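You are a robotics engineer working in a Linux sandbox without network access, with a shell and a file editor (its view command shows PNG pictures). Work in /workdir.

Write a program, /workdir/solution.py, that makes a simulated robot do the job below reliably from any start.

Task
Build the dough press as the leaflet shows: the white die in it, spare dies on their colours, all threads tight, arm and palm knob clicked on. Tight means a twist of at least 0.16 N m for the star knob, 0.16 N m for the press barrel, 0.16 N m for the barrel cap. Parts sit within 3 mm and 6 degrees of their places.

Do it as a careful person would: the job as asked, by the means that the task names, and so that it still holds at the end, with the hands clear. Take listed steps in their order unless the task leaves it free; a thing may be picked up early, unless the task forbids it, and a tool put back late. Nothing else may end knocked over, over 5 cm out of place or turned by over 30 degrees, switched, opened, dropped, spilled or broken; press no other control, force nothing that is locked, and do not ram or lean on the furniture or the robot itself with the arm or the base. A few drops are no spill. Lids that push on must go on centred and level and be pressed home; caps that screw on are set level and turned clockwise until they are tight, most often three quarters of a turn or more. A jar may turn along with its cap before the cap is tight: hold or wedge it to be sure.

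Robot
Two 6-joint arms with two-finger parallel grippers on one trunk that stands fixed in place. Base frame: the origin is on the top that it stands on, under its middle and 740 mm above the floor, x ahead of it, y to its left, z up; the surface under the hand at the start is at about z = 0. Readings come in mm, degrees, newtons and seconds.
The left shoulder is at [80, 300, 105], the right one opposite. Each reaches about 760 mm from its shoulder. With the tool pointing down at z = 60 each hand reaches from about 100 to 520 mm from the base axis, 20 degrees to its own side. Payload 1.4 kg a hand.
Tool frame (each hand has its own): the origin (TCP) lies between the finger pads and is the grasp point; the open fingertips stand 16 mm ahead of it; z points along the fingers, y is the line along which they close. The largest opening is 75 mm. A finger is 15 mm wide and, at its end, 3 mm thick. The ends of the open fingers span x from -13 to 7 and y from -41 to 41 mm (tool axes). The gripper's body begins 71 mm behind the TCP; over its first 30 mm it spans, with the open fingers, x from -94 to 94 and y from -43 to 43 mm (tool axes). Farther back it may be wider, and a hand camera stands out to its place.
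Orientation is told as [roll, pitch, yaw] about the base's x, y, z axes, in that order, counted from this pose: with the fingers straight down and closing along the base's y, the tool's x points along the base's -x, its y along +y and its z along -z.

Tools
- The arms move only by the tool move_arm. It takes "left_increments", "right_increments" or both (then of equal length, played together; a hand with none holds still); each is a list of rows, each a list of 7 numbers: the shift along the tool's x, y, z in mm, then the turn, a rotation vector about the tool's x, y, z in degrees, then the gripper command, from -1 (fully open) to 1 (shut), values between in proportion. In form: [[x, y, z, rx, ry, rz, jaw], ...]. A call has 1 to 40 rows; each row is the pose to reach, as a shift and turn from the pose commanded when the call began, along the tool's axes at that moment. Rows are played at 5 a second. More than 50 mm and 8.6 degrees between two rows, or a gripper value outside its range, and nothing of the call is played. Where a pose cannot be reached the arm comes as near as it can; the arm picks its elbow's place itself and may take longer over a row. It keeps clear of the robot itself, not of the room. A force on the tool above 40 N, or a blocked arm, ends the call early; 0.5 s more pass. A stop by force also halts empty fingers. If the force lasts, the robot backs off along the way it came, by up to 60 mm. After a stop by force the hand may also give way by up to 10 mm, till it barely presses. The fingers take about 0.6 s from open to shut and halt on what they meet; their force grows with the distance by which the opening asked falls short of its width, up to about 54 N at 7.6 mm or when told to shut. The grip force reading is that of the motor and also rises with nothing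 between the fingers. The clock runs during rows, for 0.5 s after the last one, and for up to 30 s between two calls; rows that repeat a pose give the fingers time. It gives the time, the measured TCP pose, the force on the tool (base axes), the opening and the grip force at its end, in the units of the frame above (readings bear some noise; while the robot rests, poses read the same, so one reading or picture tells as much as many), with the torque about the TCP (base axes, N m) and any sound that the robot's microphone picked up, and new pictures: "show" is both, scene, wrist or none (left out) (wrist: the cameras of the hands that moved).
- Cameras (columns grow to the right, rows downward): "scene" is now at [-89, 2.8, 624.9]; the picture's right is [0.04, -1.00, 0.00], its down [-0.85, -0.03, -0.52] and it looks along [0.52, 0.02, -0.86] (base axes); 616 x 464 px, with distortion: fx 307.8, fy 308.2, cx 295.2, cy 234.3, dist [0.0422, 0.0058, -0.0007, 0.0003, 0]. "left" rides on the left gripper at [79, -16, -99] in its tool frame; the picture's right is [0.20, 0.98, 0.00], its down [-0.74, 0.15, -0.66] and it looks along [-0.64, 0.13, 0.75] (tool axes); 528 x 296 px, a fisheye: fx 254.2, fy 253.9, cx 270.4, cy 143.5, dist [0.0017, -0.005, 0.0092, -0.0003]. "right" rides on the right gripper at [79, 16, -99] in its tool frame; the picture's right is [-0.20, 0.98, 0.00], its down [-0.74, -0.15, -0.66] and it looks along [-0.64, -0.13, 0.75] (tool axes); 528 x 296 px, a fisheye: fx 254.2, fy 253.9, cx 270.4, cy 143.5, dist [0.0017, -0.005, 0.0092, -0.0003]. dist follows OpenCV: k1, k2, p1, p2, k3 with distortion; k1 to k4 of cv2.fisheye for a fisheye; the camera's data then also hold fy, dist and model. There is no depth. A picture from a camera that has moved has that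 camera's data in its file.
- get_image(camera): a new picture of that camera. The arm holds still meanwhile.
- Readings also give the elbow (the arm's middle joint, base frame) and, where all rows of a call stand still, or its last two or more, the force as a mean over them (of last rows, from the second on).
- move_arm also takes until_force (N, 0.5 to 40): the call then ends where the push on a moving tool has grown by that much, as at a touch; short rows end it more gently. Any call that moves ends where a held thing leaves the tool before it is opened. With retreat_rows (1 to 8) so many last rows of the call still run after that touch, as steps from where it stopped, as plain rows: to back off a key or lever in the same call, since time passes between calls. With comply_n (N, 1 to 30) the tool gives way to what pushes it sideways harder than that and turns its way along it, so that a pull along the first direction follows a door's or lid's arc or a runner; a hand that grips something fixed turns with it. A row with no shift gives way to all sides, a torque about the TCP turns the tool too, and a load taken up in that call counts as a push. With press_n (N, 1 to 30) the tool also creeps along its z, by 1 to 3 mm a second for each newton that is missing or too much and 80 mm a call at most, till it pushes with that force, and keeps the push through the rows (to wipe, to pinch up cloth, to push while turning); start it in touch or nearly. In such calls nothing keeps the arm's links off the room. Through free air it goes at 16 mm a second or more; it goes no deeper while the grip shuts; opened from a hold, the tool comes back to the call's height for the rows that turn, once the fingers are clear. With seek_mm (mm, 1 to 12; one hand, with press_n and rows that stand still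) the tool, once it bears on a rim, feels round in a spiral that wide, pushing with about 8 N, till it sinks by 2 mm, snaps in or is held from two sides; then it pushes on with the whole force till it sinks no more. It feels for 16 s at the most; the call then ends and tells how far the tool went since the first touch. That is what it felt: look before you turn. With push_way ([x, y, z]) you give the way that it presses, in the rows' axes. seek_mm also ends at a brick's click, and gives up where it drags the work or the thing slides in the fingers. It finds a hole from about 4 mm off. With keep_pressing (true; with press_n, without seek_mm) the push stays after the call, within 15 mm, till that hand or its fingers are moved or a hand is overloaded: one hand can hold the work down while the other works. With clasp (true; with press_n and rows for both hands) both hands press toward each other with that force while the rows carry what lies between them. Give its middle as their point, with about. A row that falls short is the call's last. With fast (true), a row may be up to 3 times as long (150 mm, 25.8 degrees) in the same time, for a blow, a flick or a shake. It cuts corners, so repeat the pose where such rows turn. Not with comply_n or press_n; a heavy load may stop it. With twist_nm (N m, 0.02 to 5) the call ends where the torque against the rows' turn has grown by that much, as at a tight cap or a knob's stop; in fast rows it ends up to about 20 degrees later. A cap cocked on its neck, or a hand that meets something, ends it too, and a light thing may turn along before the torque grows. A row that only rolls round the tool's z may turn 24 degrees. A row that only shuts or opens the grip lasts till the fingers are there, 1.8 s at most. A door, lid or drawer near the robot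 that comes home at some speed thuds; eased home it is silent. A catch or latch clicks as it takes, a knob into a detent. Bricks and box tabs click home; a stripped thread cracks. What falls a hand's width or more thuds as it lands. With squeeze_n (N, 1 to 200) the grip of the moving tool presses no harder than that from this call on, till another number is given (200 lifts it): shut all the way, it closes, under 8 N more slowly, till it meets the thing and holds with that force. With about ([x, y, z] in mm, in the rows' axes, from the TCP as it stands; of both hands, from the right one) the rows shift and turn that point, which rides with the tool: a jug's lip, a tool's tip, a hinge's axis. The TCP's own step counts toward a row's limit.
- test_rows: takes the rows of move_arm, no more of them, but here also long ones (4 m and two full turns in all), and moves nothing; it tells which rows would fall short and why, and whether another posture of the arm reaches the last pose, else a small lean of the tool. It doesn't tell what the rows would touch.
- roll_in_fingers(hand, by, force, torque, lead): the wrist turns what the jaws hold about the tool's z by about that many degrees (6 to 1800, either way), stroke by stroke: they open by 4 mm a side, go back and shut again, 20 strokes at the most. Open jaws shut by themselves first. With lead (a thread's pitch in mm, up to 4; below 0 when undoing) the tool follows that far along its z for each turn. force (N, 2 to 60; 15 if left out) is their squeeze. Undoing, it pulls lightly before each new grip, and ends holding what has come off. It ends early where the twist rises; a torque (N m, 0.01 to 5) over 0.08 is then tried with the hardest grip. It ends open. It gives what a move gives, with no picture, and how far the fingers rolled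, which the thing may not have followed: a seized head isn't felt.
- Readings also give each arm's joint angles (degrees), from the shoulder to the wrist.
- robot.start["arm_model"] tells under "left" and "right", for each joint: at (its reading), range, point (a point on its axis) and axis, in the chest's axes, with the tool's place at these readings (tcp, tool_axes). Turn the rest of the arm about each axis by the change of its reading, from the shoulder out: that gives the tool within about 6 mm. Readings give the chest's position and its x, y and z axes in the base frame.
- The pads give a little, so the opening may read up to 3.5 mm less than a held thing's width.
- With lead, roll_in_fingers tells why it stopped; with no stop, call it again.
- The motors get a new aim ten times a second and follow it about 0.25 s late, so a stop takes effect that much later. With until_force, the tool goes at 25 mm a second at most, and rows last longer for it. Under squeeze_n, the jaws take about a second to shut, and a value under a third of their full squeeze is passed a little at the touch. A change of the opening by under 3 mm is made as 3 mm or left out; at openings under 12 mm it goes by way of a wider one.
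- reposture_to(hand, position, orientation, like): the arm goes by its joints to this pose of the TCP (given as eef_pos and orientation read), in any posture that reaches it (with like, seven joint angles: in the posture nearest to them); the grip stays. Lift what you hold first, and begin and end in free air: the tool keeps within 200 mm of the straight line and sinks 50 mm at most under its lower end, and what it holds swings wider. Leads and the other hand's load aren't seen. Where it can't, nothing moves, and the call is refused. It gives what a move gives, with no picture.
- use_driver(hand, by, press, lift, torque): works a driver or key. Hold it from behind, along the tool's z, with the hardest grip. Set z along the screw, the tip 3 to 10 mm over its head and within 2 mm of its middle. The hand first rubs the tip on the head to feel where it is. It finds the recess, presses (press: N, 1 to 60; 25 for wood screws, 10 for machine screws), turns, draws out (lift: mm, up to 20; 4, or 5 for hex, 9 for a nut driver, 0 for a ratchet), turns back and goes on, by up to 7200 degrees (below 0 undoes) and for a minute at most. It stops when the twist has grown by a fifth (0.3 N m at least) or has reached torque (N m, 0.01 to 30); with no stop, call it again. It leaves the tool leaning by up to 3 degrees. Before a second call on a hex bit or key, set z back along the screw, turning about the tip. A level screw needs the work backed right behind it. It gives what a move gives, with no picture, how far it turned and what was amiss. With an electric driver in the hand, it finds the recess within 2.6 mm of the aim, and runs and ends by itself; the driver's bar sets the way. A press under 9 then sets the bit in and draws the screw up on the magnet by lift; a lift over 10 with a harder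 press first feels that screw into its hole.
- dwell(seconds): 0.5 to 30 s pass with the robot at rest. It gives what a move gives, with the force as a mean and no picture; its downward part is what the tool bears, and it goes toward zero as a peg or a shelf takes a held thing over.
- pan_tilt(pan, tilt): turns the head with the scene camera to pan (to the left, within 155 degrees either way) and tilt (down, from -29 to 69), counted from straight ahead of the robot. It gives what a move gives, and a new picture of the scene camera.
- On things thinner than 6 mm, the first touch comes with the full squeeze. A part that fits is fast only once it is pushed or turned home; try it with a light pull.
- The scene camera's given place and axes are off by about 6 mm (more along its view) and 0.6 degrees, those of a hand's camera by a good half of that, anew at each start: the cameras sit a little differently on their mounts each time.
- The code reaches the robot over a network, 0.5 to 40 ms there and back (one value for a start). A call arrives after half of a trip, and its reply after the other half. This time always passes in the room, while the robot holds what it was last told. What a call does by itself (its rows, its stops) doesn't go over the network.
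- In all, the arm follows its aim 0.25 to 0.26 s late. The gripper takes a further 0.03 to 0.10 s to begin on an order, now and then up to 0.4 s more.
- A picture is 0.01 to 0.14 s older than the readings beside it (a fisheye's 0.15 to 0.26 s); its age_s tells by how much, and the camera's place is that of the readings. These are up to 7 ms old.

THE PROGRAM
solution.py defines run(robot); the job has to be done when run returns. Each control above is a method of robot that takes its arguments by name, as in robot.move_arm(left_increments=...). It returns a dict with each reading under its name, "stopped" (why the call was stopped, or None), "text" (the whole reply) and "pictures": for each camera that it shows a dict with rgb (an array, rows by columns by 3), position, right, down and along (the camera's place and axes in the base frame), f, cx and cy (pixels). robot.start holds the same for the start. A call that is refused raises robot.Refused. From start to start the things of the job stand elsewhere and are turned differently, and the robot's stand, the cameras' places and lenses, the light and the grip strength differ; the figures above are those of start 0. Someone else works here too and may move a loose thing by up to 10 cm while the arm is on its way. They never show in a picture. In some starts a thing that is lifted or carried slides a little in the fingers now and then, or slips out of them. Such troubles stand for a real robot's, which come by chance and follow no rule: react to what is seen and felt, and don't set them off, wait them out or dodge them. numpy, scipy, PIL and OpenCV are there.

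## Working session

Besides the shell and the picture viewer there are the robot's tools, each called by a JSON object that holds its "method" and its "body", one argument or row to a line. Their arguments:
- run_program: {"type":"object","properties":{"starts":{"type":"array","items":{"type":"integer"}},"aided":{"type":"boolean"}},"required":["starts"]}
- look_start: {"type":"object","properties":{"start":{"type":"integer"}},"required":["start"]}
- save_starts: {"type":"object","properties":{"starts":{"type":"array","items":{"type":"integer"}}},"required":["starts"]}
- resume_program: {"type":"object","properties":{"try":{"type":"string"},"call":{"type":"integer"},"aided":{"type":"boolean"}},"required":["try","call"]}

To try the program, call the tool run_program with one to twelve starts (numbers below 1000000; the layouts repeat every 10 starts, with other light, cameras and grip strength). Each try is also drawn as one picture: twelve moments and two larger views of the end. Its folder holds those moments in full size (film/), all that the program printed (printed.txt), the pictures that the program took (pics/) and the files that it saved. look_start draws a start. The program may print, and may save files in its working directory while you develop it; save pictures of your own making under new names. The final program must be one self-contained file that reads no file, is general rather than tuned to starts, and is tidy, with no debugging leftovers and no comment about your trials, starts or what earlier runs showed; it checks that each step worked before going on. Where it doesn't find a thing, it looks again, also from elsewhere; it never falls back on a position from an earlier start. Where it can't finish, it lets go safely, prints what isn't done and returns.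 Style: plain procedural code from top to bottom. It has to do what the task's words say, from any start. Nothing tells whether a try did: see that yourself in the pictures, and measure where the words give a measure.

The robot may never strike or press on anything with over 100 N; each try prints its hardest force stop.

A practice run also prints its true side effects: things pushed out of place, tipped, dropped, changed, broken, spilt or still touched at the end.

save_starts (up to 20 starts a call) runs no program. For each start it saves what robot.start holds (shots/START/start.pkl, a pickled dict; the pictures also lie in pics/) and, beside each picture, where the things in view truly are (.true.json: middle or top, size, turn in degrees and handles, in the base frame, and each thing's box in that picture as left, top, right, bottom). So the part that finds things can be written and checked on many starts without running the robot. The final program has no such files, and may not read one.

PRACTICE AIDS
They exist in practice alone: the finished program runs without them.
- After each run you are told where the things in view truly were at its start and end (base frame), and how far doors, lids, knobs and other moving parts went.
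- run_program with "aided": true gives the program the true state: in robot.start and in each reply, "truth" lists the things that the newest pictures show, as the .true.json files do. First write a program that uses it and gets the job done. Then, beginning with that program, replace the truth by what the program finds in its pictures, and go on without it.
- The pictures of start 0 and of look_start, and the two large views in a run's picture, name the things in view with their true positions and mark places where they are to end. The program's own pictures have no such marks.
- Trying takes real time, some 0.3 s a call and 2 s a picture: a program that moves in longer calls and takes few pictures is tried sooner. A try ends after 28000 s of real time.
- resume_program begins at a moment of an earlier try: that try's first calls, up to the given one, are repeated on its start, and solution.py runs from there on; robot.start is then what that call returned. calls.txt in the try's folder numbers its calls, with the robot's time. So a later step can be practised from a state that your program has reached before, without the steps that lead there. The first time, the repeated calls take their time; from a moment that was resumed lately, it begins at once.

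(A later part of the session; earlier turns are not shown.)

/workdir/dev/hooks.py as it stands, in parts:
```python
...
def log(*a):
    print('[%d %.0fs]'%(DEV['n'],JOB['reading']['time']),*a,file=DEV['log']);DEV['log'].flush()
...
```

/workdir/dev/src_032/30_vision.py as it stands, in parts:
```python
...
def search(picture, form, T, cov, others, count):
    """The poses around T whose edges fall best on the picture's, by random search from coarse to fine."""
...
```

```bash
cd /workdir/runs/034_start316; awk -F'[][ ]' '$2>=961 && $2<=1110' log.txt | grep -E "palm knob|TROUBLE|agree|want|>> (grasp|feel|line|take|let|check|with)|heard" | cut -c1-220 | head -190
```

```text
[961 1770s] << body_cost left palm knob . 0
[961 1770s] << plan palm knob ('left', 50, 40, None)
[961 1770s] >> grasp palm knob left .
[964 1776s] spot palm knob left  True m 0.61 n 80 s 1.8 d [ 2.  -1.   0.3 -0.4 -2.1  0.1] err [ 1.7 -1.3  2.9] tilt 48/0
[968 1782s] << grasp palm knob left . True
[969 1783s] >> line_up palm knob left
[974 1794s] spot palm knob left  True m 0.51 n 62 s 4.1 d [ 1.5 -0.4 -1.1  1.7 -4.   0.4] 
[974 1794s] spot palm knob right False m 0.33 n 47 s 0.6 d [0. 0. 0. 0. 0. 0.] err [-4.2  2.  -2.3] tilt 3/47
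[974 1794s]    agree 0.46
[974 1794s]    agree 0.25
[974 1794s] spot palm knob left  True m 0.55 n 62 s 2.6 d [ 2.6 -0.5 -2.   1.3 -5.8  0.2] 
[974 1794s] spot palm knob right False m 0.35 n 58 s 3.9 d [0. 0. 0. 0. 0. 0.] err [-3.7  1.9 -3.3] tilt 4/47
[974 1794s]    agree 0.55
[974 1794s]    agree 0.24
[974 1794s] spot palm knob left  True m 0.55 n 60 s 1.2 d [ 2.8 -0.6 -1.9  1.3 -6.5 -0.3] 
[974 1794s] spot palm knob right False m 0.43 n 60 s 7.1 d [-0.  0.  0.  0. -0.  0.] err [-3.7  1.7 -3.2] tilt 5/47
[974 1794s]    agree 0.55
[974 1794s]    agree 0.24
[974 1794s]   == STUDY palm knob [ 1.3 -4.8 21.9] tilt [-2.5  1.9] sd [0.7, 0.78, 1.03] palm knob c=[339.0, 50.0, 263.0] yaw 168.0 tilt 47 (call 974)
[974 1794s] << line_up palm knob left 300.0
[974 1794s] >> feel_in palm knob left 300.0 14 2
[975 1797s]       want [-0.  0. 17.] got [-0.7  1.6 20.3] tilt [-0.5 -0.2] f 0 lead [-0.4 -0.9 -0.8  0.2 -0.6 -0.4]
[977 1797s] spot palm knob left  False m 0.50 n 63 s 0.5 d [ 0. -0.  0.  0.  0. -0.] 
[977 1797s] spot palm knob right False m 0.36 n 49 s 2.2 d [0. 0. 0. 0. 0. 0.] err [-4.3  2.5 -1.9] tilt 1/44
[977 1797s]    agree 0.43
[977 1797s]    agree 0.24
[977 1797s] spot palm knob left  True m 0.52 n 62 s 0.3 d [ 1.   0.  -0.8  0.3 -1.3  0.1] 
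[977 1797s] spot palm knob right False m 0.42 n 47 s 6.3 d [ 0.  0.  0.  0.  0. -0.] err [-3.8  2.3 -2.7] tilt 1/44
[977 1797s]    agree 0.50
[977 1797s]    agree 0.26
[977 1797s] spot palm knob left  True m 0.53 n 61 s 0.1 d [ 1.1 -0.1 -1.7  0.1 -1.4  0. ] 
[977 1797s] spot palm knob right False m 0.39 n 46 s 8.1 d [-0.  0.  0.  0. -0.  0.] err [-3.7  2.2 -3.6] tilt 1/44
[977 1797s]    agree 0.53
[977 1797s]    agree 0.27
[977 1797s]   == STUDY palm knob [-1.1  1.7 20.1] tilt [-0.5 -0.2] sd [0.76, 0.82, 1.05] palm knob c=[334.0, 53.0, 261.0] yaw 168.0 tilt 44 (call 977)
[978 1799s]       want [-0. -0. 16.] got [-0.2  0.9 16.3] tilt [-0.3 -0.3] f 0 lead [-0.6 -0.9  0.8 -1.1 -0.8 -0.5]
[979 1800s]       want [-0. -0. 16.] got [-0.6  0.6 15.2] tilt [ 0.1 -0. ] f 0 lead [-0.7 -0.8  0.6 -1.  -0.7 -0.6]
[980 1802s]       want [-0.  -0.   9.5] got [-0.3 -1.   8.3] tilt [0.2 0.1] f [ 0.   0.  -0.3] lead [-0.6 -1.   0.7 -0.8  0.6 -0.9]
[982 1802s] spot palm knob left  True m 0.50 n 63 s 0.4 d [ 0.2 -0.4 -0.1 -0.4  0.3  0.2] 
[982 1802s] spot palm knob right False m 0.47 n 46 s 8.6 d [ 0.  0.  0. -0.  0. -0.] err [-4.5  1.9 -1.8] tilt 1/44
[982 1802s]    agree 0.48
[982 1802s]    agree 0.27
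[982 1802s] spot palm knob left  True m 0.51 n 64 s 0.4 d [-0.1 -0.9 -0.2 -1.4  0.9  0.2] 
[982 1802s] spot palm knob right False m 0.44 n 44 s 8.5 d [ 0.  0.  0.  0. -0. -0.] err [-4.6  1.7 -1.9] tilt 2/44
[982 1802s]    agree 0.49
[982 1802s]    agree 0.29
[982 1802s] spot palm knob left  True m 0.55 n 63 s 1.2 d [ 1.7 -2.4  0.3 -4.2 -2.4  0.2] 
[982 1802s] spot palm knob right False m 0.42 n 47 s 2.2 d [-0.  0.  0. -0. -0.  0.] err [-4.1  0.8 -1.5] tilt 4/44
[982 1802s]    agree 0.55
[982 1802s]    agree 0.27
[982 1802s]   == STUDY palm knob [-0.3 -1.5  8.2] tilt [ 0.6 -0. ] sd [0.6, 0.68, 0.86] palm knob c=[337.0, 52.0, 249.0] yaw 169.0 tilt 44 (call 982)
[982 1802s] << feel_in palm knob left 300.0 14 2 
[983 1805s]       want [-0.  -0.   3.2] got [ 0.4 -2.3  7.7] tilt [0.1 0.7] f 0 lead [ 0.2 -1.1  1.4 -0.7  0.8 -0.5]
[984 1806s]       want [ 0.4 -2.3  7.2] got [ 0.1 -2.1  9.3] tilt [-0.2  1.6] f [ 0  0 -5] lead [ 0.1  0.8  1.5  2.  -3.4 -0.2]
[985 1807s]       want [ 0.1 -2.1  8.8] got [ 0.  -2.2  9.7] tilt [-0.2  1.8] f [  0   0 -10] lead [ 0.1  1.9  2.8  2.8 -7.2 -0.1]
[986 1808s]       want [ 0.  -2.2  9.2] got [ 1.  -1.9 10.4] tilt [-0.3  1.8] f [  0   0 -16] lead [  0.1   3.2   4.3   4.5 -11.9  -0.1]
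[987 1809s]       want [ 1.  -1.9  9.9] got [ 2.1 -1.9  6.8] tilt [-0.8  1.1] f [  0   0 -22] lead [  0.2   4.1   5.2   6.4 -16.8   0.1]
[988 1810s]       want [ 2.1 -1.9  6.3] got [ 2.2 -2.4  6.2] tilt [-1.   1.1] f [  0   0 -28] lead [  0.2   5.5   6.5   8.5 -21.6   0.3]
[989 1812s]       want [ 2.2 -2.4  5.7] got [-0.6 -3.3  7.2] tilt [-1.1  1.4] f [  0   0 -34] lead [ -0.2   6.8   8.2  10.5 -26.6   0.2]
[990 1814s] >> let_go palm knob left plunger .
[991 1815s]    move l 1 {'fast': False, 'squeeze_n': 200} [324.8  55.3 251. ] e [  68.    2.   92.   71.  137. -113.] F [1.8, 3.1, -1.3] [0.02, -0.12, -0.04] op 59.8 heard: thud
[992 1817s] << let_go palm knob left plunger . 
[992 1817s] TROUBLE ('palm knob',) the palm knob does not click on
[992 1817s] >> withdraw left
[995 1823s] >> withdraw right
[998 1826s] >> withdraw left
[998 1826s] >> withdraw right
[1000 1831s] >> fit_part palm knob
[1000 1831s] SNAP palm knob
[1000 1831s] >> take_hold_again palm knob
[1000 1831s] >> grasp palm knob left .
[1003 1835s] spot palm knob left  False m 0.27 n 92 s 20.0 d [0. 0. 0. 0. 0. 0.] err [-137.6  149.2  226.1] tilt 1/72
[1003 1835s] SCAN left camera {'palm knob': None}
[1003 1835s] << grasp palm knob left . False
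[1003 1835s] TROUBLE ('palm knob',) cannot take hold of the palm knob again
[1003 1835s] >> withdraw left
[1006 1840s] >> withdraw right
[1006 1840s] >> withdraw left
[1006 1840s] >> withdraw right
[1007 1841s] SCAN scene camera {'palm knob': [-6.0, -3.0]}
[1008 1845s] >> fit_part palm knob
[1008 1845s] SNAP palm knob
[1008 1845s] >> look_closely palm knob
[1011 1850s] SCAN right camera {'palm knob': [-4.0, -1.0]}
[1011 1850s] << look_closely palm knob False
[1011 1850s] >> plan palm knob
[1011 1850s] >> body_cost right palm knob .
[1012 1850s] << body_cost right palm knob . 0
[1012 1850s] << plan palm knob ('right', 0, 40, '(334.0 -188.0 8.0 | 0.0 0.0 yaw 0.0)')
[1012 1850s] >> grasp palm knob right .
[1014 1854s] spot palm knob right True m 0.63 n 82 s 3.4 d [ 2.  -1.9  0.5 -1.8 -3.3 -0. ] err [-3.8 -2.3 -3.7] tilt 30/72
[1018 1860s] << grasp palm knob right . True
[1019 1862s] >> set_down palm knob right .
[1021 1865s] spot palm knob right True m 0.53 n 62 s 4.5 d [ 2.  -0.1  0.3  0.  -6.5  0. ] err [-4.8 -3.5  0.1] tilt 6/44
[1021 1865s]    agree 0.51
[1021 1865s] spot palm knob right True m 0.64 n 64 s 11.6 d [  8.3  -1.    1.4  -2.9 -24.2   0. ] err [-3.7 -3.1 -0.3] tilt 24/44
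[1021 1865s]    agree 0.60
[1023 1868s] >> let_go palm knob right . .
[1025 1871s] << let_go palm knob right . . 
[1025 1871s] << set_down palm knob right . 
[1025 1871s] >> plan palm knob
[1025 1871s] >> body_cost left palm knob .
[1027 1874s] << body_cost left palm knob . 0
[1027 1874s] << plan palm knob ('left', 40, 40, None)
[1027 1874s] >> grasp palm knob left .
[1030 1880s] spot palm knob left  False m 0.25 n 89 s 5.0 d [ 0.  0.  0. -0. -0. -0.] err [34.6 33.4  0. ] tilt 0/180
[1030 1880s] SCAN left camera {'palm knob': None}
[1030 1880s] << grasp palm knob left . False
[1032 1887s] SCAN scene camera {'palm knob': [-8.0, 5.0]}
[1033 1891s] >> look_closely palm knob
[1036 1896s] SCAN right camera {'palm knob': [-5.0, 1.0]}
[1036 1896s] << look_closely palm knob False
[1036 1896s] >> plan palm knob
[1036 1896s] >> body_cost left palm knob .
[1038 1899s] << body_cost left palm knob . 0
[1038 1899s] << plan palm knob ('left', 40, 40, None)
[1038 1899s] >> grasp palm knob left .
[1041 1905s] spot palm knob left  True m 0.58 n 90 s 9.9 d [  2.1   0.7 -10.9  -0.6   1.5   0. ] err [-4.5 -1.8 -6.4] tilt 2/180
[1043 1908s] spot palm knob left  True m 0.56 n 89 s 2.0 d [ 0.9 -0.6 -0.7 -0.  -0.1  0. ] err [-4.1 -2.2 -6.9] tilt 2/180
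[1049 1915s] << grasp palm knob left . True
[1050 1917s] >> line_up palm knob left
[1055 1925s] spot palm knob left  False m 0.43 n 66 s 0.3 d [0. 0. 0. 0. 0. 0.] 
[1055 1925s] spot palm knob right False m 0.43 n 74 s 2.6 d [ 0.  0. -0.  0. -0.  0.] err [-2.6  0.8 -9.5] tilt 1/178
[1055 1925s]    agree 0.39
[1055 1925s]    agree 0.12
[1055 1925s] spot palm knob left  False m 0.44 n 63 s 0.1 d [0. 0. 0. 0. 0. 0.] 
[1055 1925s] spot palm knob right False m 0.46 n 50 s 5.3 d [ 0.  0. -0.  0. -0.  0.] err [-2.6  0.8 -9.5] tilt 1/178
[1055 1925s]    agree 0.39
[1055 1925s]    agree 0.12
[1055 1925s] spot palm knob left  False m 0.43 n 65 s 0.1 d [0. 0. 0. 0. 0. 0.] 
[1055 1925s] spot palm knob right False m 0.34 n 81 s 6.1 d [ 0.  0. -0.  0. -0.  0.] err [-2.6  0.8 -9.5] tilt 1/178
[1055 1925s]    agree 0.39
[1055 1925s]    agree 0.12
[1055 1925s]   == STUDY palm knob [-2.   0.6 27.2] tilt [ 0.1 -0.1] sd [0.88, 1.98, 1.63] palm knob c=[332.0, 54.0, 276.0] yaw -49.0 tilt 178 (call 1055)
[1055 1925s] << line_up palm knob left 0.0
[1055 1925s] >> feel_in palm knob left 0.0 14 2
[1056 1928s]       want [ 0. -0. 17.] got [-0.6  0.4 18.1] tilt [-0.1 -0. ] f 0 lead [-0.6 -1.2  0.8 -1.1  0.3  0.3]
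[1058 1928s] spot palm knob left  False m 0.44 n 65 s 0.6 d [ 0. -0.  0.  0.  0.  0.] 
[1058 1928s] spot palm knob right False m 0.38 n 72 s 5.5 d [ 0. -0.  0. -0.  0. -0.] err [-2.5  0.7 -9.7] tilt 1/178
[1058 1928s]    agree 0.39
[1058 1928s]    agree 0.12
[1058 1928s] spot palm knob left  False m 0.44 n 70 s 2.4 d [ 0. -0.  0.  0.  0.  0.] 
[1058 1928s] spot palm knob right False m 0.37 n 73 s 0.3 d [ 0. -0.  0. -0.  0. -0.] err [-2.5  0.7 -9.7] tilt 1/178
[1058 1928s]    agree 0.39
[1058 1928s]    agree 0.12
[1058 1928s] spot palm knob left  False m 0.44 n 65 s 0.1 d [ 0. -0.  0.  0.  0.  0.] 
[1058 1928s] spot palm knob right False m 0.48 n 77 s 6.2 d [ 0. -0.  0. -0.  0. -0.] err [-2.5  0.7 -9.7] tilt 1/178
[1058 1928s]    agree 0.39
[1058 1928s]    agree 0.12
[1058 1928s]   == STUDY palm knob [-0.5  0.4 18. ] tilt [-0.1 -0.1] sd [0.91, 1.99, 1.65] palm knob c=[333.0, 55.0, 267.0] yaw -49.0 tilt 178 (call 1058)
[1059 1931s]       want [ 0. -0. 16.] got [ 0.6  1.5 16. ] tilt [0.1 0.1] f 0 lead [-0.5 -0.9  0.4 -1.  -0.6 -0.5]
[1060 1932s]       want [ 0. -0. 16.] got [ 0.2  1.2 16.7] tilt [0.  0.2] f 0 lead [ 0.2  0.9 -1.4  0.7  0.6 -0.4]
[1061 1934s]       want [ 0.  -0.   9.5] got [-0.   1.   5.6] tilt [ 0.1 -0.7] f [ 0.   0.  -0.3] lead [ 0.3 -0.9  0.4 -0.8  0.5  0.3]
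[1063 1934s] spot palm knob left  False m 0.47 n 66 s 1.1 d [ 0. -0.  0. -0. -0. -0.] 
[1063 1934s] spot palm knob right False m 0.42 n 64 s 7.9 d [ 0. -0.  0.  0.  0. -0.] err [ -3.2   0.7 -10.2] tilt 1/177
[1063 1934s]    agree 0.41
[1063 1934s]    agree 0.13
[1063 1934s] spot palm knob left  False m 0.47 n 66 s 0.7 d [ 0. -0.  0. -0. -0. -0.] 
[1063 1934s] spot palm knob right False m 0.42 n 67 s 0.3 d [ 0. -0.  0.  0.  0. -0.] err [ -3.2   0.7 -10.2] tilt 1/177
[1063 1934s]    agree 0.41
[1063 1934s]    agree 0.13
[1063 1934s] spot palm knob left  False m 0.47 n 66 s 0.5 d [ 0. -0.  0. -0. -0. -0.] 
[1063 1934s] spot palm knob right False m 0.41 n 67 s 0.1 d [ 0. -0.  0.  0.  0. -0.] err [ -3.2   0.7 -10.2] tilt 1/177
[1063 1934s]    agree 0.41
[1063 1934s]    agree 0.13
[1063 1934s]   == STUDY palm knob [0.3 1.  5.5] tilt [ 0.1 -0.8] sd [0.95, 2.0, 1.68] palm knob c=[334.0, 56.0, 255.0] yaw -49.0 tilt 177 (call 1063)
[1063 1934s] << feel_in palm knob left 0.0 14 2 
[1064 1937s]       want [ 0.  -0.   0.5] got [ 0.4 -0.1  5. ] tilt [-0.1  0.6] f 0 lead [ 0.3 -0.9  1.4 -1.3  0.5  0.3]
[1065 1938s]       want [ 0.4 -0.2  4.5] got [-0.2 -0.7  6.4] tilt [-0.2  1.8] f [ 0  0 -5] lead [0.2 1.3 1.4 3.3 0.3 0.3]
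[1066 1939s]       want [-0.2 -0.7  5.9] got [-0.5 -2.   7.1] tilt [-0.3  2.2] f [  0   0 -10] lead [0.2 2.6 3.2 6.4 0.1 0.3]
[1067 1940s]       want [-0.5 -2.   6.6] got [-2.1 -2.   7.2] tilt [-0.4  2.2] f [  0   0 -16] lead [-0.1  4.1  4.6 10.5 -0.4  0.1]
[1068 1941s]       want [-2.1 -2.   6.7] got [-2.5 -3.3  3.2] tilt [-0.2  1.8] f [  0   0 -22] lead [-0.2  5.   6.  14.7 -0.7 -0.1]
[1069 1942s]       want [-2.5 -3.3  2.7] got [-3.1 -4.2  4.2] tilt [-0.3  2. ] f [  0   0 -28] lead [-0.2  6.5  8.  18.5 -0.9 -0. ]
[1070 1944s]       want [-3.1 -4.2  3.7] got [-2.3 -4.9  5.1] tilt [-0.3  2.3] f [  0   0 -34] lead [-0.2  8.   9.6 22.9 -1.2 -0.1]
[1071 1946s] >> let_go palm knob left plunger .
[1073 1949s] << let_go palm knob left plunger . 
[1073 1949s] TROUBLE ('palm knob',) the palm knob does not click on
[1073 1949s] >> withdraw left
[1076 1953s] >> withdraw right
[1079 1957s] >> withdraw left
[1079 1957s] >> withdraw right
[1096 1986s] >> fit_part palm knob
[1096 1986s] SNAP palm knob
[1096 1986s] >> take_hold_again palm knob
[1096 1986s] >> grasp palm knob left .
[1100 1995s] spot palm knob left  False m 0.49 n 89 s 1.1 d [0. 0. 0. 0. 0. 0.] err [ -3.3   0.2 -10.1] tilt 0/180
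[1100 1995s] SCAN left camera {'palm knob': None}
[1100 1995s] << grasp palm knob left . False
[1100 1995s] TROUBLE ('palm knob',) cannot take hold of the palm knob again
```

```bash
cd /workdir/dev; cat vz.py; cat r8.py | head -40; cat r12.py; cat ed.py; ls ../runs | tail -30
```

```text
"""vz.py name 248:408,409 ... zoomed crops around a part's true place (raw and with fits)"""
from r8 import *
name=sys.argv[1];ims=[]
for a in sys.argv[2:]:
    s,ns=a.split(':')
    for n in map(int,ns.split(',')):
        pic,T=loadv(s,n);t=T[name];c=apply(inv(where(pic['camera'])),np.array([t['centre']],float));u=project(pic,c)[0]
        w=int(min(250,4.2*SHAPES[name]['size']*pic['f']/norm(c)));Z=390
        im=cv2.resize(cv2.getRectSubPix(np.ascontiguousarray(pic['rgb'][...,::-1]),(w,w),tuple(map(float,u))),(Z,Z),interpolation=cv2.INTER_CUBIC)
        j=cv2.imread(sorted(glob.glob(f'/workdir/runs/*_start{s}'))[-1]+f'/v{n:03d}.jpg');fl=pic['model']=='fisheye'
        j=cv2.resize(cv2.getRectSubPix(j[::-1,::-1].copy() if fl else j,(2*w,2*w),tuple(map(float,2*u+.5))),(Z,Z),interpolation=cv2.INTER_CUBIC)
        o=[x[::-1,::-1].copy() if fl else x for x in (im,j)];cv2.putText(o[0],'%s:%d'%(s,n),(3,15),0,.55,(0,0,255),2);ims+=o
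while len(ims)%4: ims.append(ims[0]*0)
cv2.imwrite('/tmp/a.png',np.vstack([np.hstack(ims[k:k+4]) for k in range(0,len(ims),4)]))
from lib import *
def loadv(s,n):
    J,r,p,T=pickle.load(open(sorted(glob.glob(f'/workdir/runs/*_start{s}'))[-1]+f'/v{n:03d}.pkl','rb'))
    JOB.clear();JOB.update({'fallen':set(),**J});JOB['reading']=r;JOB['tries']=0
    return {**prepare(p),'camera':p['camera'],'arms':p['arms']},T
def views(s,name,lo,hi,hand=True):
    out=[]
    for f in sorted(glob.glob(sorted(glob.glob(f'/workdir/runs/*_start{s}'))[-1]+'/v*.pkl')):
        n=int(f[-7:-4])
        if lo<=n<=hi:
            J,r,p,T=pickle.load(open(f,'rb'))
            if name in T and T[name]['n']==n and (p['camera']!='scene camera')==hand: out.append(n)
    return out
if __name__=='__main__':
    ims=[]
    for s,name,lo,hi in ((238,'star knob',55,186),(237,'plunger',120,146),(230,'star knob',95,106),(230,'star knob',344,350),(238,'palm knob',268,280),(238,'plunger',198,220)):
        for n in views(s,name,lo,hi)[:7]:
            pic,T=loadv(s,n);t=T[name];c=apply(inv(where(pic['camera'])),np.array([t['centre']],float));u=project(pic,c)[0]
            w=int(min(250,2.9*SHAPES[name]['size']*254/norm(c)))
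            im=cv2.resize(cv2.getRectSubPix(np.ascontiguousarray(pic['rgb'][...,::-1]),(w,w),tuple(map(float,u))),(200,200),interpolation=cv2.INTER_CUBIC)[::-1,::-1].copy()
            im=(255*(im/255.)**.7).astype(np.uint8);cv2.putText(im,'%d:%d t%d'%(s,n,t.get('tilt',0)),(3,15),0,.5,(0,0,255));ims.append(im)
    while len(ims)%8: ims.append(ims[0]*0)
    cv2.imwrite('/tmp/a.png',np.vstack([np.hstack(ims[k:k+8]) for k in range(0,len(ims),8)]))
from r8 import *
import lib
s,n,name=int(sys.argv[1]),int(sys.argv[2]),sys.argv[3]
pic,T=loadv(s,n);t=T[name];print(t)
print('belief',middle_of(name),lean(where(name)),'sd',np.sqrt(np.diag(relative(name,pic['camera'])[2])))
f=match(name,pic,0);print('match',f and (f['match'],f['amount'],f['strain'],apply(where(pic['camera'])@f['pose'],SHAPES[name]['middle'][None])[0]))
lose(name)
F=sightings(name,pic,*tints_of(pic,['stand']*fallen(name)))
eye=where(pic['camera']);ims=[]
for f in sorted(F,key=lambda f:-f['merit'])[:8]:
    P=eye@f['pose'];print('%.2f m %.2f n %d'%(f['merit'],f['match'],f['amount']),apply(P,SHAPES[name]['middle'][None])[0],P[:3,2])
    ims.append(crop(pic,f,380))
while len(ims)%4: ims.append(ims[0]*0)
cv2.imwrite('/tmp/a.png',np.vstack([np.hstack(ims[k:k+4]) for k in range(0,len(ims),4)]))
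def sub(p,a,b,n=1):
    p='/workdir/src/'+p;s=open(p).read();assert s.count(a)>=1,(p,a);assert n==0 or s.count(a)==n,(p,a,s.count(a));open(p,'w').write(s.replace(a,b))
024_start249
027_start255
027_start256
027_start257
027_start258
028_start260
028_start263
028_start265
028_start268
030_start275
030_start276
030_start285
030_start286
031_start291
031_start294
031_start297
031_start299
032_start301
032_start302
032_start304
032_start309
033_start310
033_start313
033_start317
033_start318
034_start315
034_start316
034_start325
034_start326
other
```

```bash
cd /workdir/runs/034_start316; grep -E "TROUBLE" log.txt | cut -c1-200; awk -F'[][ ]' '$2>=400 && $2<=482' log.txt | grep -E "spot white die|STUDY|want|>> (grasp|feel|line|take|let|check|with)|<< plan|heard" | cut -c1-200 | head -120
```

```text
[482 810s] TROUBLE ('white die',) the white die does not go in
[563 906s] TROUBLE ('white die',) the white die does not go in
[992 1817s] TROUBLE ('palm knob',) the palm knob does not click on
[1003 1835s] TROUBLE ('palm knob',) cannot take hold of the palm knob again
[1073 1949s] TROUBLE ('palm knob',) the palm knob does not click on
[1100 1995s] TROUBLE ('palm knob',) cannot take hold of the palm knob again
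[401 718s] spot white die left  True m 0.83 n 69 s 0.4 d [ 0.7  0.5 -0.  -0.4  0.9 -0. ] err [-1.3 -0.1 -0. ] tilt 1/0
[408 727s] >> line_up white die left
[413 737s] spot white die left  True m 0.59 n 49 s 0.4 d [ 0.2  0.3 -0.6 -0.3 -0.   0.2] 
[413 737s] spot white die right True m 0.74 n 42 s 0.4 d [-0.2 -0.3  0.5  0.  -0.1  0. ] err [-1.   1.1  0.1] tilt 1/2
[413 737s] spot white die left  True m 0.68 n 54 s 3.7 d [-2.1 -2.8  0.4  7.9 -5.7 -0.6] 
[413 737s] spot white die right True m 0.62 n 48 s 10.9 d [ 2.   2.9 -4.4  2.  -1.   0.2] err [-1.7  1.6 -3.1] tilt 12/2
[413 737s] spot white die left  True m 0.62 n 56 s 6.3 d [ -3.6  -5.3   2.   22.6 -21.1  -2. ] 
[413 737s] spot white die right True m 0.57 n 31 s 0.9 d [-0.2 -0.1  0.4  0.8  1.2 -0.2] err [-8.8  6.9  1.7] tilt 30/2
[413 737s]   == STUDY white die [-2.7 -1.6 18.3] tilt [0.3 0.7] sd [0.33, 0.35, 0.38] white die c=[330.0, 59.0, 134.0] yaw -39.0 tilt 2 (call 413)
[413 737s] >> feel_in white die left 0.0 4.9 1.5
[414 740s]       want [-0.  -0.   7.9] got [-0.3  0.5  5.2] tilt [0.1 0.3] f 0 lead [ 0.4 -0.7  0.4 -0.5  0.6 -0.6]
[416 740s] spot white die left  True m 0.68 n 49 s 0.1 d [-0.1 -0.1 -0.  -0.1  0.2 -0. ] 
[416 740s] spot white die right True m 0.83 n 40 s 0.7 d [ 0.3  0.3 -0.4  0.1  0.  -0. ] err [-0.8  0.3 -0.4] tilt 0/1
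[416 740s] spot white die left  True m 0.68 n 49 s 0.0 d [-0.2 -0.2  0.1 -0.2  0.3 -0. ] 
[416 740s] spot white die right True m 0.83 n 40 s 0.5 d [ 0.5  0.6 -0.6  0.3 -0.1  0.1] err [-0.7  0.2 -0.6] tilt 0/1
[416 740s]   == STUDY white die [0.1 0.7 4.8] tilt [0.3 0.4] sd [0.27, 0.29, 0.31] white die c=[332.0, 57.0, 121.0] yaw -39.0 tilt 1 (call 416)
[417 742s]       want [-0.   0.   6.9] got [0.  0.8 4.6] tilt [0.2 0.2] f 0 lead [ 0.5 -1.2  0.4 -0.4  0.6 -0.5]
[418 743s]       want [-0.   0.   6.9] got [-0.6 -0.1  6. ] tilt [0.2 0.2] f 0 lead [ 0.5 -1.3  0.4  0.5  0.6  0.5]
[419 745s]       want [-0.   0.   0.4] got [-0.1 -0.2  4.5] tilt [-0.2 -0.3] f [ 0.   0.  -0.3] lead [ 0.5 -0.9  0.9 -1.1  0.5  0.4]
[421 745s] spot white die left  True m 0.68 n 50 s 0.1 d [ 0.   0.1  0.  -0.  -0.   0. ] 
[421 745s] spot white die right True m 0.83 n 38 s 0.1 d [-0.1 -0.1  0.1  0.1 -0.  -0. ] err [-0.8  0.6 -0.6] tilt 0/0
[421 745s] spot white die left  True m 0.79 n 41 s 5.0 d [-2.3 -3.1  1.3  8.  -6.2 -0.8] 
[421 745s] spot white die right True m 0.70 n 36 s 13.6 d [ 2.5  3.4 -5.1  2.8 -2.1  0.5] err [-1.2  0.8 -3.8] tilt 14/0
[421 745s]   == STUDY white die [-0.2 -0.2  4.6] tilt [-0.3 -0.2] sd [0.26, 0.28, 0.3] white die c=[331.0, 57.0, 121.0] yaw -39.0 tilt 0 (call 421)
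[422 748s]       want [ 0.  -0.   2.6] got [1.  0.6 5. ] tilt [-0.1 -0.3] f [ 0.6 -0.5 -1. ] lead [ 0.4  1.  -0.6 -0.7  0.4  0.4]
[424 748s] spot white die left  True m 0.68 n 49 s 0.0 d [-0. -0. -0. -0. -0.  0.] 
[424 748s] spot white die right True m 0.83 n 40 s 0.3 d [ 0.2  0.1 -0.2  0.  -0.  -0. ] err [-0.8  1.1 -0.4] tilt 0/0
[424 748s] spot white die left  True m 0.67 n 49 s 0.0 d [-0.3 -0.3  0.2 -0.4 -0.1  0. ] 
[424 748s] spot white die right True m 0.83 n 40 s 0.4 d [ 0.4  0.5 -0.6  0.3 -0.1  0. ] err [-0.7  1.1 -0.5] tilt 0/0
[424 748s]   == STUDY white die [1.3 0.8 4.8] tilt [-0.2 -0.3] sd [0.25, 0.27, 0.28] white die c=[332.0, 55.0, 121.0] yaw -39.0 tilt 0 (call 424)
[425 751s]       want [-1.1  1.   2.8] got [1.5 0.9 4.5] tilt [-0.5 -0.1] f [ 0.1  0.6 -1. ] lead [-0.3 -0.2  1.1 -0.2  0.2 -0.6]
[427 751s] spot white die left  True m 0.66 n 49 s 0.2 d [-0.1 -0.   0.1 -0.1 -0.1  0. ] 
[427 751s] spot white die right True m 0.87 n 40 s 0.2 d [ 0.1  0.  -0.1  0.1  0.1 -0. ] err [-0.6  0.3 -0.8] tilt 0/0
[427 751s] spot white die left  True m 0.65 n 49 s 0.1 d [-0.3 -0.4  0.4 -0.5 -0.3  0. ] 
[427 751s] spot white die right True m 0.87 n 40 s 0.5 d [ 0.4  0.4 -0.5  0.4  0.1  0. ] err [-0.6  0.3 -0.8] tilt 1/0
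[427 751s]   == STUDY white die [1.1 0.9 4.4] tilt [-0.5 -0.1] sd [0.24, 0.26, 0.27] white die c=[332.0, 56.0, 121.0] yaw -39.0 tilt 0 (call 427)
[428 754s]       want [ 1.1 -1.   2.4] got [1.1 1.4 4.5] tilt [-0.7 -0.4] f [-1. -0. -1.] lead [0.5 0.  1.1 0.6 0.3 0.7]
[430 754s] spot white die left  True m 0.71 n 49 s 0.0 d [ 0. -0.  0. -0. -0.  0.] 
[430 754s] spot white die right True m 0.84 n 41 s 0.2 d [-0.  -0.1 -0.   0.   0.  -0. ] err [-0.7  0.6 -0.8] tilt 1/0
[430 754s] spot white die left  True m 0.72 n 49 s 0.0 d [-0.1 -0.2  0.2 -0.2  0.  -0.1] 
[430 754s] spot white die right True m 0.84 n 41 s 0.2 d [ 0.  -0.  -0.1  0.2  0.1 -0. ] err [-0.7  0.6 -0.7] tilt 1/0
[430 754s]   == STUDY white die [0.8 0.9 4.4] tilt [-0.6 -0.4] sd [0.24, 0.26, 0.27] white die c=[332.0, 56.0, 121.0] yaw -39.0 tilt 0 (call 430)
[431 756s]       want [-0.6  1.5  2.4] got [-2.1  1.2  4.8] tilt [ 0.6 -0.4] f [ 0.5  1.3 -1. ] lead [-0.5  1.1 -0.5  0.7  1.4 -0.9]
[433 756s] spot white die left  True m 0.71 n 48 s 0.1 d [ 0.1 -0.   0.1  0.1  0.1 -0. ] 
[433 756s] spot white die right True m 0.81 n 41 s 0.2 d [-0.1 -0.1  0.1  0.  -0.   0. ] err [-0.4  0.6 -0.3] tilt 1/1
[433 756s] spot white die left  True m 0.76 n 46 s 5.4 d [-1.9 -2.8  0.9  8.5 -6.4 -0.9] 
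[433 756s] spot white die right True m 0.69 n 40 s 12.9 d [ 2.1  2.7 -4.4  1.9 -1.7  0.4] err [-0.9  0.9 -3.4] tilt 13/1
[433 756s]   == STUDY white die [-2.4  1.3  4.9] tilt [ 0.7 -0.4] sd [0.24, 0.26, 0.28] white die c=[332.0, 59.0, 121.0] yaw -39.0 tilt 1 (call 433)
[434 760s]       want [ 2.  -0.8  2.9] got [-3.4  2.   4.5] tilt [ 0.9 -0.5] f [-0.5 -1.1 -1. ] lead [ 0.6  1.2  0.8 -1.6 -2.4  0.6]
[436 760s] spot white die left  True m 0.75 n 48 s 0.1 d [-0.   0.1 -0.  -0.   0.1 -0. ] 
[436 760s] spot white die right True m 0.80 n 41 s 0.1 d [-0.  -0.1  0.   0.  -0.   0. ] err [-0.5  1.5 -0.6] tilt 1/2
[436 760s] spot white die left  True m 0.78 n 48 s 4.8 d [-1.6 -2.4  0.4  8.7 -6.9 -0.7] 
[436 760s] spot white die right True m 0.73 n 37 s 12.8 d [ 1.8  2.5 -4.1  1.6 -1.3  0.4] err [-0.9  1.7 -3.7] tilt 13/2
[436 760s]   == STUDY white die [-3.3  2.2  4.6] tilt [ 0.9 -0.5] sd [0.24, 0.26, 0.27] white die c=[333.0, 59.0, 121.0] yaw -39.0 tilt 2 (call 436)
[437 763s]       want [-2.   0.8  2.6] got [-1.8  1.8  4.3] tilt [ 0.6 -0.6] f [-1.5 -1.5 -1. ] lead [ 0.  -0.4  1.5 -1.4 -4.2 -0.1]
[439 763s] spot white die left  True m 0.71 n 49 s 0.0 d [ 0.  0. -0. -0.  0. -0.] 
[439 763s] spot white die right True m 0.80 n 40 s 0.3 d [-0.1 -0.2  0.2 -0.  -0.   0. ] err [-0.8  0.5 -0.6] tilt 1/1
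[439 763s] spot white die left  True m 0.79 n 42 s 4.6 d [-1.6 -2.3  0.3  8.7 -6.9 -0.7] 
[439 763s] spot white die right True m 0.74 n 37 s 9.1 d [ 2.1  2.7 -4.3  2.2 -2.2  0.4] err [-0.9  0.4 -4.2] tilt 14/1
[439 763s]   == STUDY white die [-2.2  1.9  4.6] tilt [ 0.7 -0.6] sd [0.24, 0.26, 0.28] white die c=[333.0, 59.0, 121.0] yaw -39.0 tilt 1 (call 439)
[440 766s]       want [ 1.  -1.9  2.6] got [-2.4  2.5  4.6] tilt [ 0.3 -0.9] f [-1.7 -1.5 -1. ] lead [ 1.1 -0.1  1.6 -1.  -4.3  1.5]
[442 766s] spot white die left  True m 0.67 n 48 s 0.0 d [ 0. -0.  0.  0.  0. -0.] 
[442 766s] spot white die right True m 0.79 n 41 s 0.3 d [-0.1 -0.2  0.1 -0.  -0.   0. ] err [-0.6  1.6 -0.6] tilt 1/1
[442 766s] spot white die left  True m 0.76 n 43 s 4.7 d [-1.7 -2.3  0.3  8.7 -6.5 -0.7] 
[442 766s] spot white die right True m 0.73 n 38 s 9.2 d [ 2.1  2.7 -4.4  2.1 -2.   0.3] err [-0.7  1.7 -4.2] tilt 14/1
[442 766s]   == STUDY white die [-2.3  2.1  4.6] tilt [ 0.2 -0.9] sd [0.25, 0.26, 0.28] white die c=[333.0, 58.0, 121.0] yaw -39.0 tilt 1 (call 442)
[443 769s]       want [-2.4  0.3  2.6] got [-2.6  1.   4.7] tilt [ 0.3 -0.7] f [-3.   0.1 -1. ] lead [ 0.1  1.1  2.1  3.6 -4.1 -0. ]
[445 769s] spot white die left  True m 0.68 n 48 s 0.0 d [ 0.  0.  0.  0. -0. -0.] 
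[445 769s] spot white die right True m 0.78 n 40 s 0.7 d [ 0.2  0.3 -0.3  0.1  0.  -0. ] err [-0.9  1.4 -0.5] tilt 1/1
[445 769s] spot white die left  True m 0.77 n 42 s 4.5 d [-1.2 -1.9 -0.1  8.9 -7.3 -0.6] 
[445 769s] spot white die right True m 0.67 n 39 s 10.3 d [ 2.1  2.7 -4.4  2.1 -2.2  0.4] err [-0.9  1.3 -4.1] tilt 15/1
[445 769s]   == STUDY white die [-2.1  1.8  4.7] tilt [ 0.3 -0.9] sd [0.25, 0.27, 0.28] white die c=[333.0, 58.0, 121.0] yaw -39.0 tilt 1 (call 445)
[446 772s]       want [ 0.9 -2.7  2.7] got [-1.9  2.4  4.7] tilt [ 0.2 -1. ] f [-2.5 -1.7 -1. ] lead [ 1.3  1.3  2.1  1.6 -5.   1.8]
[448 772s] spot white die left  True m 0.72 n 49 s 0.0 d [-0.1  0.1 -0.   0.   0.  -0. ] 
[448 772s] spot white die right True m 0.75 n 41 s 0.1 d [ 0.1  0.  -0.1  0.   0.  -0. ] err [-0.4  1.4 -0.8] tilt 1/1
[448 772s] spot white die left  True m 0.72 n 49 s 0.0 d [-0.   0.1 -0.1  0.1 -0.   0.1] 
[448 772s] spot white die right True m 0.74 n 41 s 0.1 d [ 0.1  0.  -0.2  0.1  0.1 -0. ] err [-0.3  1.3 -0.9] tilt 1/1
[448 772s]   == STUDY white die [-2.1  2.3  4.4] tilt [ 0.3 -1. ] sd [0.24, 0.26, 0.27] white die c=[333.0, 58.0, 121.0] yaw -39.0 tilt 1 (call 448)
[449 775s]       want [-1.9  1.7  2.4] got [-2.   2.6  4.9] tilt [ 0.4 -0.5] f [-2.8 -1.  -1. ] lead [ 0.2  1.2 -0.2  2.1 -4.7  0.2]
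[451 775s] spot white die left  True m 0.68 n 49 s 0.1 d [-0.   0.1  0.   0.  -0.1  0. ] 
[451 775s] spot white die right True m 0.79 n 41 s 0.1 d [ 0.  -0.  -0.1  0.   0.   0. ] err [-0.3  1.4 -0.5] tilt 1/1
[451 775s] spot white die left  True m 0.76 n 43 s 4.6 d [-1.9 -2.5  0.7  8.5 -6.4 -0.6] 
[451 775s] spot white die right True m 0.68 n 40 s 10.2 d [ 2.2  2.7 -4.4  2.3 -1.9  0.3] err [-0.7  1.6 -3.6] tilt 14/1
[451 775s]   == STUDY white die [-2.2  2.3  4.7] tilt [ 0.3 -0.6] sd [0.24, 0.26, 0.27] white die c=[333.0, 58.0, 121.0] yaw -39.0 tilt 1 (call 451)
[452 778s]       want [ 2.8 -0.6  2.7] got [ 1.1 -0.   4.7] tilt [-0.2  0.2] f [-1.5 -2.6 -1. ] lead [ 1.4  1.3 -0.8 -1.8 -4.1  1.2]
[454 778s] spot white die left  True m 0.62 n 50 s 0.2 d [-0.1  0.1  0.1  0.  -0.1  0. ] 
[454 778s] spot white die right True m 0.83 n 41 s 0.4 d [ 0.1  0.  -0.2  0.   0.  -0. ] err [-0.5  1.1 -0.5] tilt 0/0
[454 778s] spot white die left  True m 0.67 n 42 s 4.7 d [-2.1 -2.7  0.9  8.5 -6.6 -0.6] 
[454 778s] spot white die right True m 0.69 n 37 s 11.0 d [ 2.1  2.8 -4.5  2.5 -1.3  0.3] err [-1.2  1.4 -3.4] tilt 14/0
[454 778s]   == STUDY white die [1.3 0.1 4.7] tilt [-0.3  0.1] sd [0.24, 0.26, 0.27] white die c=[331.0, 55.0, 121.0] yaw -39.0 tilt 0 (call 454)
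[455 781s]       want [-0.9  2.7  2.7] got [4.  6.8 4.4] tilt [-0.8 -1.3] f [ 2.3  1.9 -1. ] lead [-0.9  1.4  0.8 -0.3  2.8 -1.1]
[457 781s] spot white die left  True m 0.70 n 49 s 0.2 d [ 0.1  0.  -0.   0.  -0.  -0. ] 
[457 781s] spot white die right True m 0.78 n 42 s 0.4 d [-0.1 -0.1  0.2  0.  -0.1  0. ] err [-0.2  1.5 -0.2] tilt 2/1
[457 781s] spot white die left  True m 0.70 n 49 s 0.1 d [ 0.7  0.7 -0.8  0.4 -0.5 -0. ] 
[457 781s] spot white die right True m 0.78 n 42 s 0.8 d [-0.5 -0.7  0.9 -0.3  0.1 -0.1] err [-0.2  1.4 -0.2] tilt 2/1
[457 781s]   == STUDY white die [3.9 7.5 5. ] tilt [-0.9 -1.4] sd [0.25, 0.26, 0.28] white die c=[338.0, 52.0, 121.0] yaw -39.0 tilt 1 (call 457)
[458 784s]       want [ 3.3 -0.1  3. ] got [2.3 4.6 4.9] tilt [-0.7 -0.6] f [-3.   0.3 -1. ] lead [ 0.9  1.6  1.3  4.3 -1.8  0.7]
[460 784s] spot white die left  True m 0.71 n 49 s 0.2 d [ 0.1 -0.  -0.   0.  -0.1 -0. ] 
[460 784s] spot white die right True m 0.73 n 42 s 0.2 d [ 0.1  0.1 -0.1  0.  -0.1 -0. ] err [ 0.9  1.  -0.1] tilt 1/1
[460 784s] spot white die left  True m 0.71 n 49 s 0.1 d [ 0.5  0.5 -0.6  0.2 -0.7  0. ] 
[460 784s] spot white die right True m 0.73 n 44 s 0.0 d [-0.  -0.1  0.   0.   0.  -0. ] err [ 1.2  0.7 -0.5] tilt 2/1
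[460 784s]   == STUDY white die [3.4 5.6 5.1] tilt [-1.  -0.8] sd [0.25, 0.27, 0.28] white die c=[335.0, 53.0, 121.0] yaw -38.0 tilt 1 (call 460)
[461 788s]       want [-0.8  3.6  3.1] got [2.4 3.  5.2] tilt [-0.6 -0.2] f [-1.3  2.7 -1. ] lead [-0.5  1.7  1.6  5.   1.1 -0.9]
[463 788s] spot white die left  True m 0.66 n 49 s 0.1 d [-0.  0. -0.  0.  0. -0.] 
[463 788s] spot white die right True m 0.75 n 42 s 0.7 d [-0.1 -0.2 -0.   0.   0.1  0. ] err [-0.2  0.2 -0.3] tilt 1/0
[463 788s] spot white die left  True m 0.68 n 54 s 4.3 d [-0.6 -1.2 -0.8  9.1 -7.6 -0.6] 
[463 788s] spot white die right True m 0.71 n 39 s 3.0 d [ 0.8  1.1 -2.   0.6 -0.5  0.2] err [-1.   0.6 -2.8] tilt 13/0
[463 788s]   == STUDY white die [2.1 2.5 4.9] tilt [-0.5 -0.2] sd [0.24, 0.26, 0.27] white die c=[333.0, 55.0, 121.0] yaw -39.0 tilt 0 (call 463)
[464 791s]       want [ 2.7 -1.5  2.9] got [-1.2 -1.   4.8] tilt [0.3 0.2] f [-3.  -0.4 -1. ] lead [ 1.  -0.1  1.7  3.  -1.3  1. ]
[466 791s] spot white die left  True m 0.67 n 48 s 0.2 d [ 0.   0.1  0.1 -0.  -0.2 -0. ] 
[466 791s] spot white die right True m 0.79 n 42 s 0.3 d [-0.  -0.1 -0.1  0.   0.1  0. ] err [-0.1  0.4 -0.7] tilt 0/1
[466 791s] spot white die left  True m 0.71 n 49 s 4.6 d [-1.4 -2.1  0.2  8.9 -6.8 -0.7] 
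[466 791s] spot white die right True m 0.76 n 36 s 8.8 d [ 1.7  2.3 -3.9  1.6 -1.5  0.3] err [-0.5  0.6 -3.8] tilt 13/1
[466 791s]   == STUDY white die [-1.2 -1.5  4.5] tilt [0.1 0.3] sd [0.24, 0.26, 0.27] white die c=[329.0, 58.0, 121.0] yaw -39.0 tilt 1 (call 466)
[467 794s]       want [-2.7  1.5  2.5] got [-5.4  5.1  4.8] tilt [ 0.6 -1.2] f [ 2.7  1.4 -1. ] lead [-0.6 -0.   1.3 -1.7  2.2 -0.9]
[469 794s] spot white die left  True m 0.69 n 49 s 0.1 d [ 0.   0.  -0.   0.  -0.1 -0. ] 
[469 794s] spot white die right True m 0.81 n 41 s 0.1 d [-0.  -0.1  0.   0.1  0.   0. ] err [-0.8  0.8 -0.3] tilt 2/2
[469 794s] spot white die left  True m 0.72 n 49 s 4.6 d [-0.6 -1.4 -0.7  9.2 -7.7 -0.7] 
[469 794s] spot white die right True m 0.67 n 41 s 5.9 d [ 1.2  1.7 -2.9  1.2 -1.   0.3] err [-1.1  0.8 -3.5] tilt 14/2
[469 794s]   == STUDY white die [-5.5  5.   4.9] tilt [ 0.5 -1.2] sd [0.24, 0.26, 0.28] white die c=[336.0, 62.0, 121.0] yaw -39.0 tilt 2 (call 469)
```

```bash
cd /workdir/runs; python3 - <<'E'
import re,glob,collections
import numpy as np
rows=collections.defaultdict(list)
for f in sorted(glob.glob('/workdir/runs/*_start*/log.txt'))+sorted(glob.glob('/workdir/runs/other/*/log.txt')):
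    ctx=None
    for l in open(f):
        if '>> grasp' in l: ctx='grasp'
        if '<< grasp' in l: ctx=None
        m=re.search(r'spot (.+?) (left |right|scene) (True|False) m ([\d.]+) n (\d+) s ([\d.]+) d .*? err \[(.*?)\] tilt (\d+)/(\d+)',l)
        if m and ctx=='grasp':
            e=np.array(m[7].split(),float)
            good=np.linalg.norm(e)<14 and abs(int(m[8])-int(m[9]))<12
            rows[m[1],good].append((float(m[4]),f.split('/')[-2],l.split()[0]))
for k in sorted(rows):
    v=sorted(rows[k]);print(k,len(v),[x[0] for x in v[:10]] if k[1] else [x[0] for x in v],'med %.2f'%np.median([x[0] for x in v]))
E
```

```text
('barrel', np.False_) 5 [0.23, 0.39, 0.41, 0.49, 0.51] med 0.41
('barrel', True) 48 [0.54, 0.58, 0.64, 0.67, 0.7, 0.7, 0.71, 0.71, 0.71, 0.72] med 0.79
('barrel cap', np.False_) 2 [0.77, 0.83] med 0.80
('barrel cap', True) 47 [0.19, 0.67, 0.73, 0.74, 0.75, 0.75, 0.76, 0.76, 0.76, 0.76] med 0.80
('blue die', np.False_) 1 [0.83] med 0.83
('blue die', True) 32 [0.51, 0.58, 0.81, 0.82, 0.83, 0.83, 0.84, 0.84, 0.85, 0.85] med 0.86
('cleaning pin', np.False_) 13 [0.2, 0.21, 0.23, 0.38, 0.45, 0.53, 0.58, 0.6, 0.64, 0.65, 0.67, 0.7, 0.79] med 0.58
('cleaning pin', True) 36 [0.38, 0.71, 0.79, 0.79, 0.79, 0.79, 0.8, 0.8, 0.8, 0.8] med 0.81
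('drip cup', np.False_) 12 [0.32, 0.32, 0.36, 0.47, 0.53, 0.54, 0.57, 0.74, 0.78, 0.8, 0.8, 0.89] med 0.55
('drip cup', True) 36 [0.11, 0.46, 0.63, 0.68, 0.69, 0.72, 0.73, 0.75, 0.75, 0.76] med 0.78
('green die', np.False_) 2 [0.82, 0.91] med 0.86
('green die', True) 30 [0.54, 0.75, 0.78, 0.8, 0.82, 0.83, 0.83, 0.83, 0.83, 0.84] med 0.86
('left board', True) 1 [0.84] med 0.84
('palm knob', False) 15 [0.18, 0.25, 0.27, 0.29, 0.38, 0.38, 0.49, 0.56, 0.56, 0.57, 0.58, 0.61, 0.63, 0.63, 0.67] med 0.56
('palm knob', True) 48 [0.44, 0.48, 0.49, 0.5, 0.52, 0.53, 0.53, 0.53, 0.53, 0.54] med 0.65
('plunger', np.False_) 22 [0.18, 0.19, 0.19, 0.2, 0.26, 0.28, 0.31, 0.33, 0.49, 0.52, 0.54, 0.54, 0.56, 0.58, 0.63, 0.73, 0.73, 0.73, 0.75, 0.83, 0.88, 0.89] med 0.54
('plunger', True) 72 [0.56, 0.61, 0.63, 0.65, 0.67, 0.67, 0.68, 0.68, 0.69, 0.69] med 0.78
('press arm', np.False_) 5 [0.77, 0.79, 0.8, 0.81, 0.82] med 0.80
('press arm', True) 65 [0.68, 0.68, 0.68, 0.7, 0.7, 0.7, 0.71, 0.71, 0.71, 0.72] med 0.77
('red die', np.False_) 5 [0.22, 0.22, 0.59, 0.81, 0.85] med 0.59
('red die', True) 48 [0.71, 0.75, 0.75, 0.76, 0.76, 0.77, 0.78, 0.79, 0.8, 0.81] med 0.85
('stand', True) 59 [0.53, 0.68, 0.69, 0.7, 0.74, 0.77, 0.77, 0.78, 0.78, 0.78] med 0.80
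('star knob', np.False_) 14 [0.1, 0.28, 0.28, 0.3, 0.32, 0.34, 0.35, 0.35, 0.36, 0.37, 0.39, 0.4, 0.52, 0.76] med 0.35
('star knob', True) 65 [0.52, 0.61, 0.65, 0.7, 0.7, 0.7, 0.7, 0.71, 0.71, 0.72] med 0.78
('white die', np.False_) 2 [0.49, 0.82] med 0.66
('white die', True) 31 [0.71, 0.73, 0.73, 0.73, 0.74, 0.75, 0.77, 0.77, 0.78, 0.78] med 0.83
('yellow die', np.False_) 5 [0.1, 0.2, 0.88, 0.88, 0.89] med 0.88
('yellow die', True) 36 [0.78, 0.78, 0.8, 0.82, 0.83, 0.84, 0.85, 0.85, 0.85, 0.86] med 0.87
```

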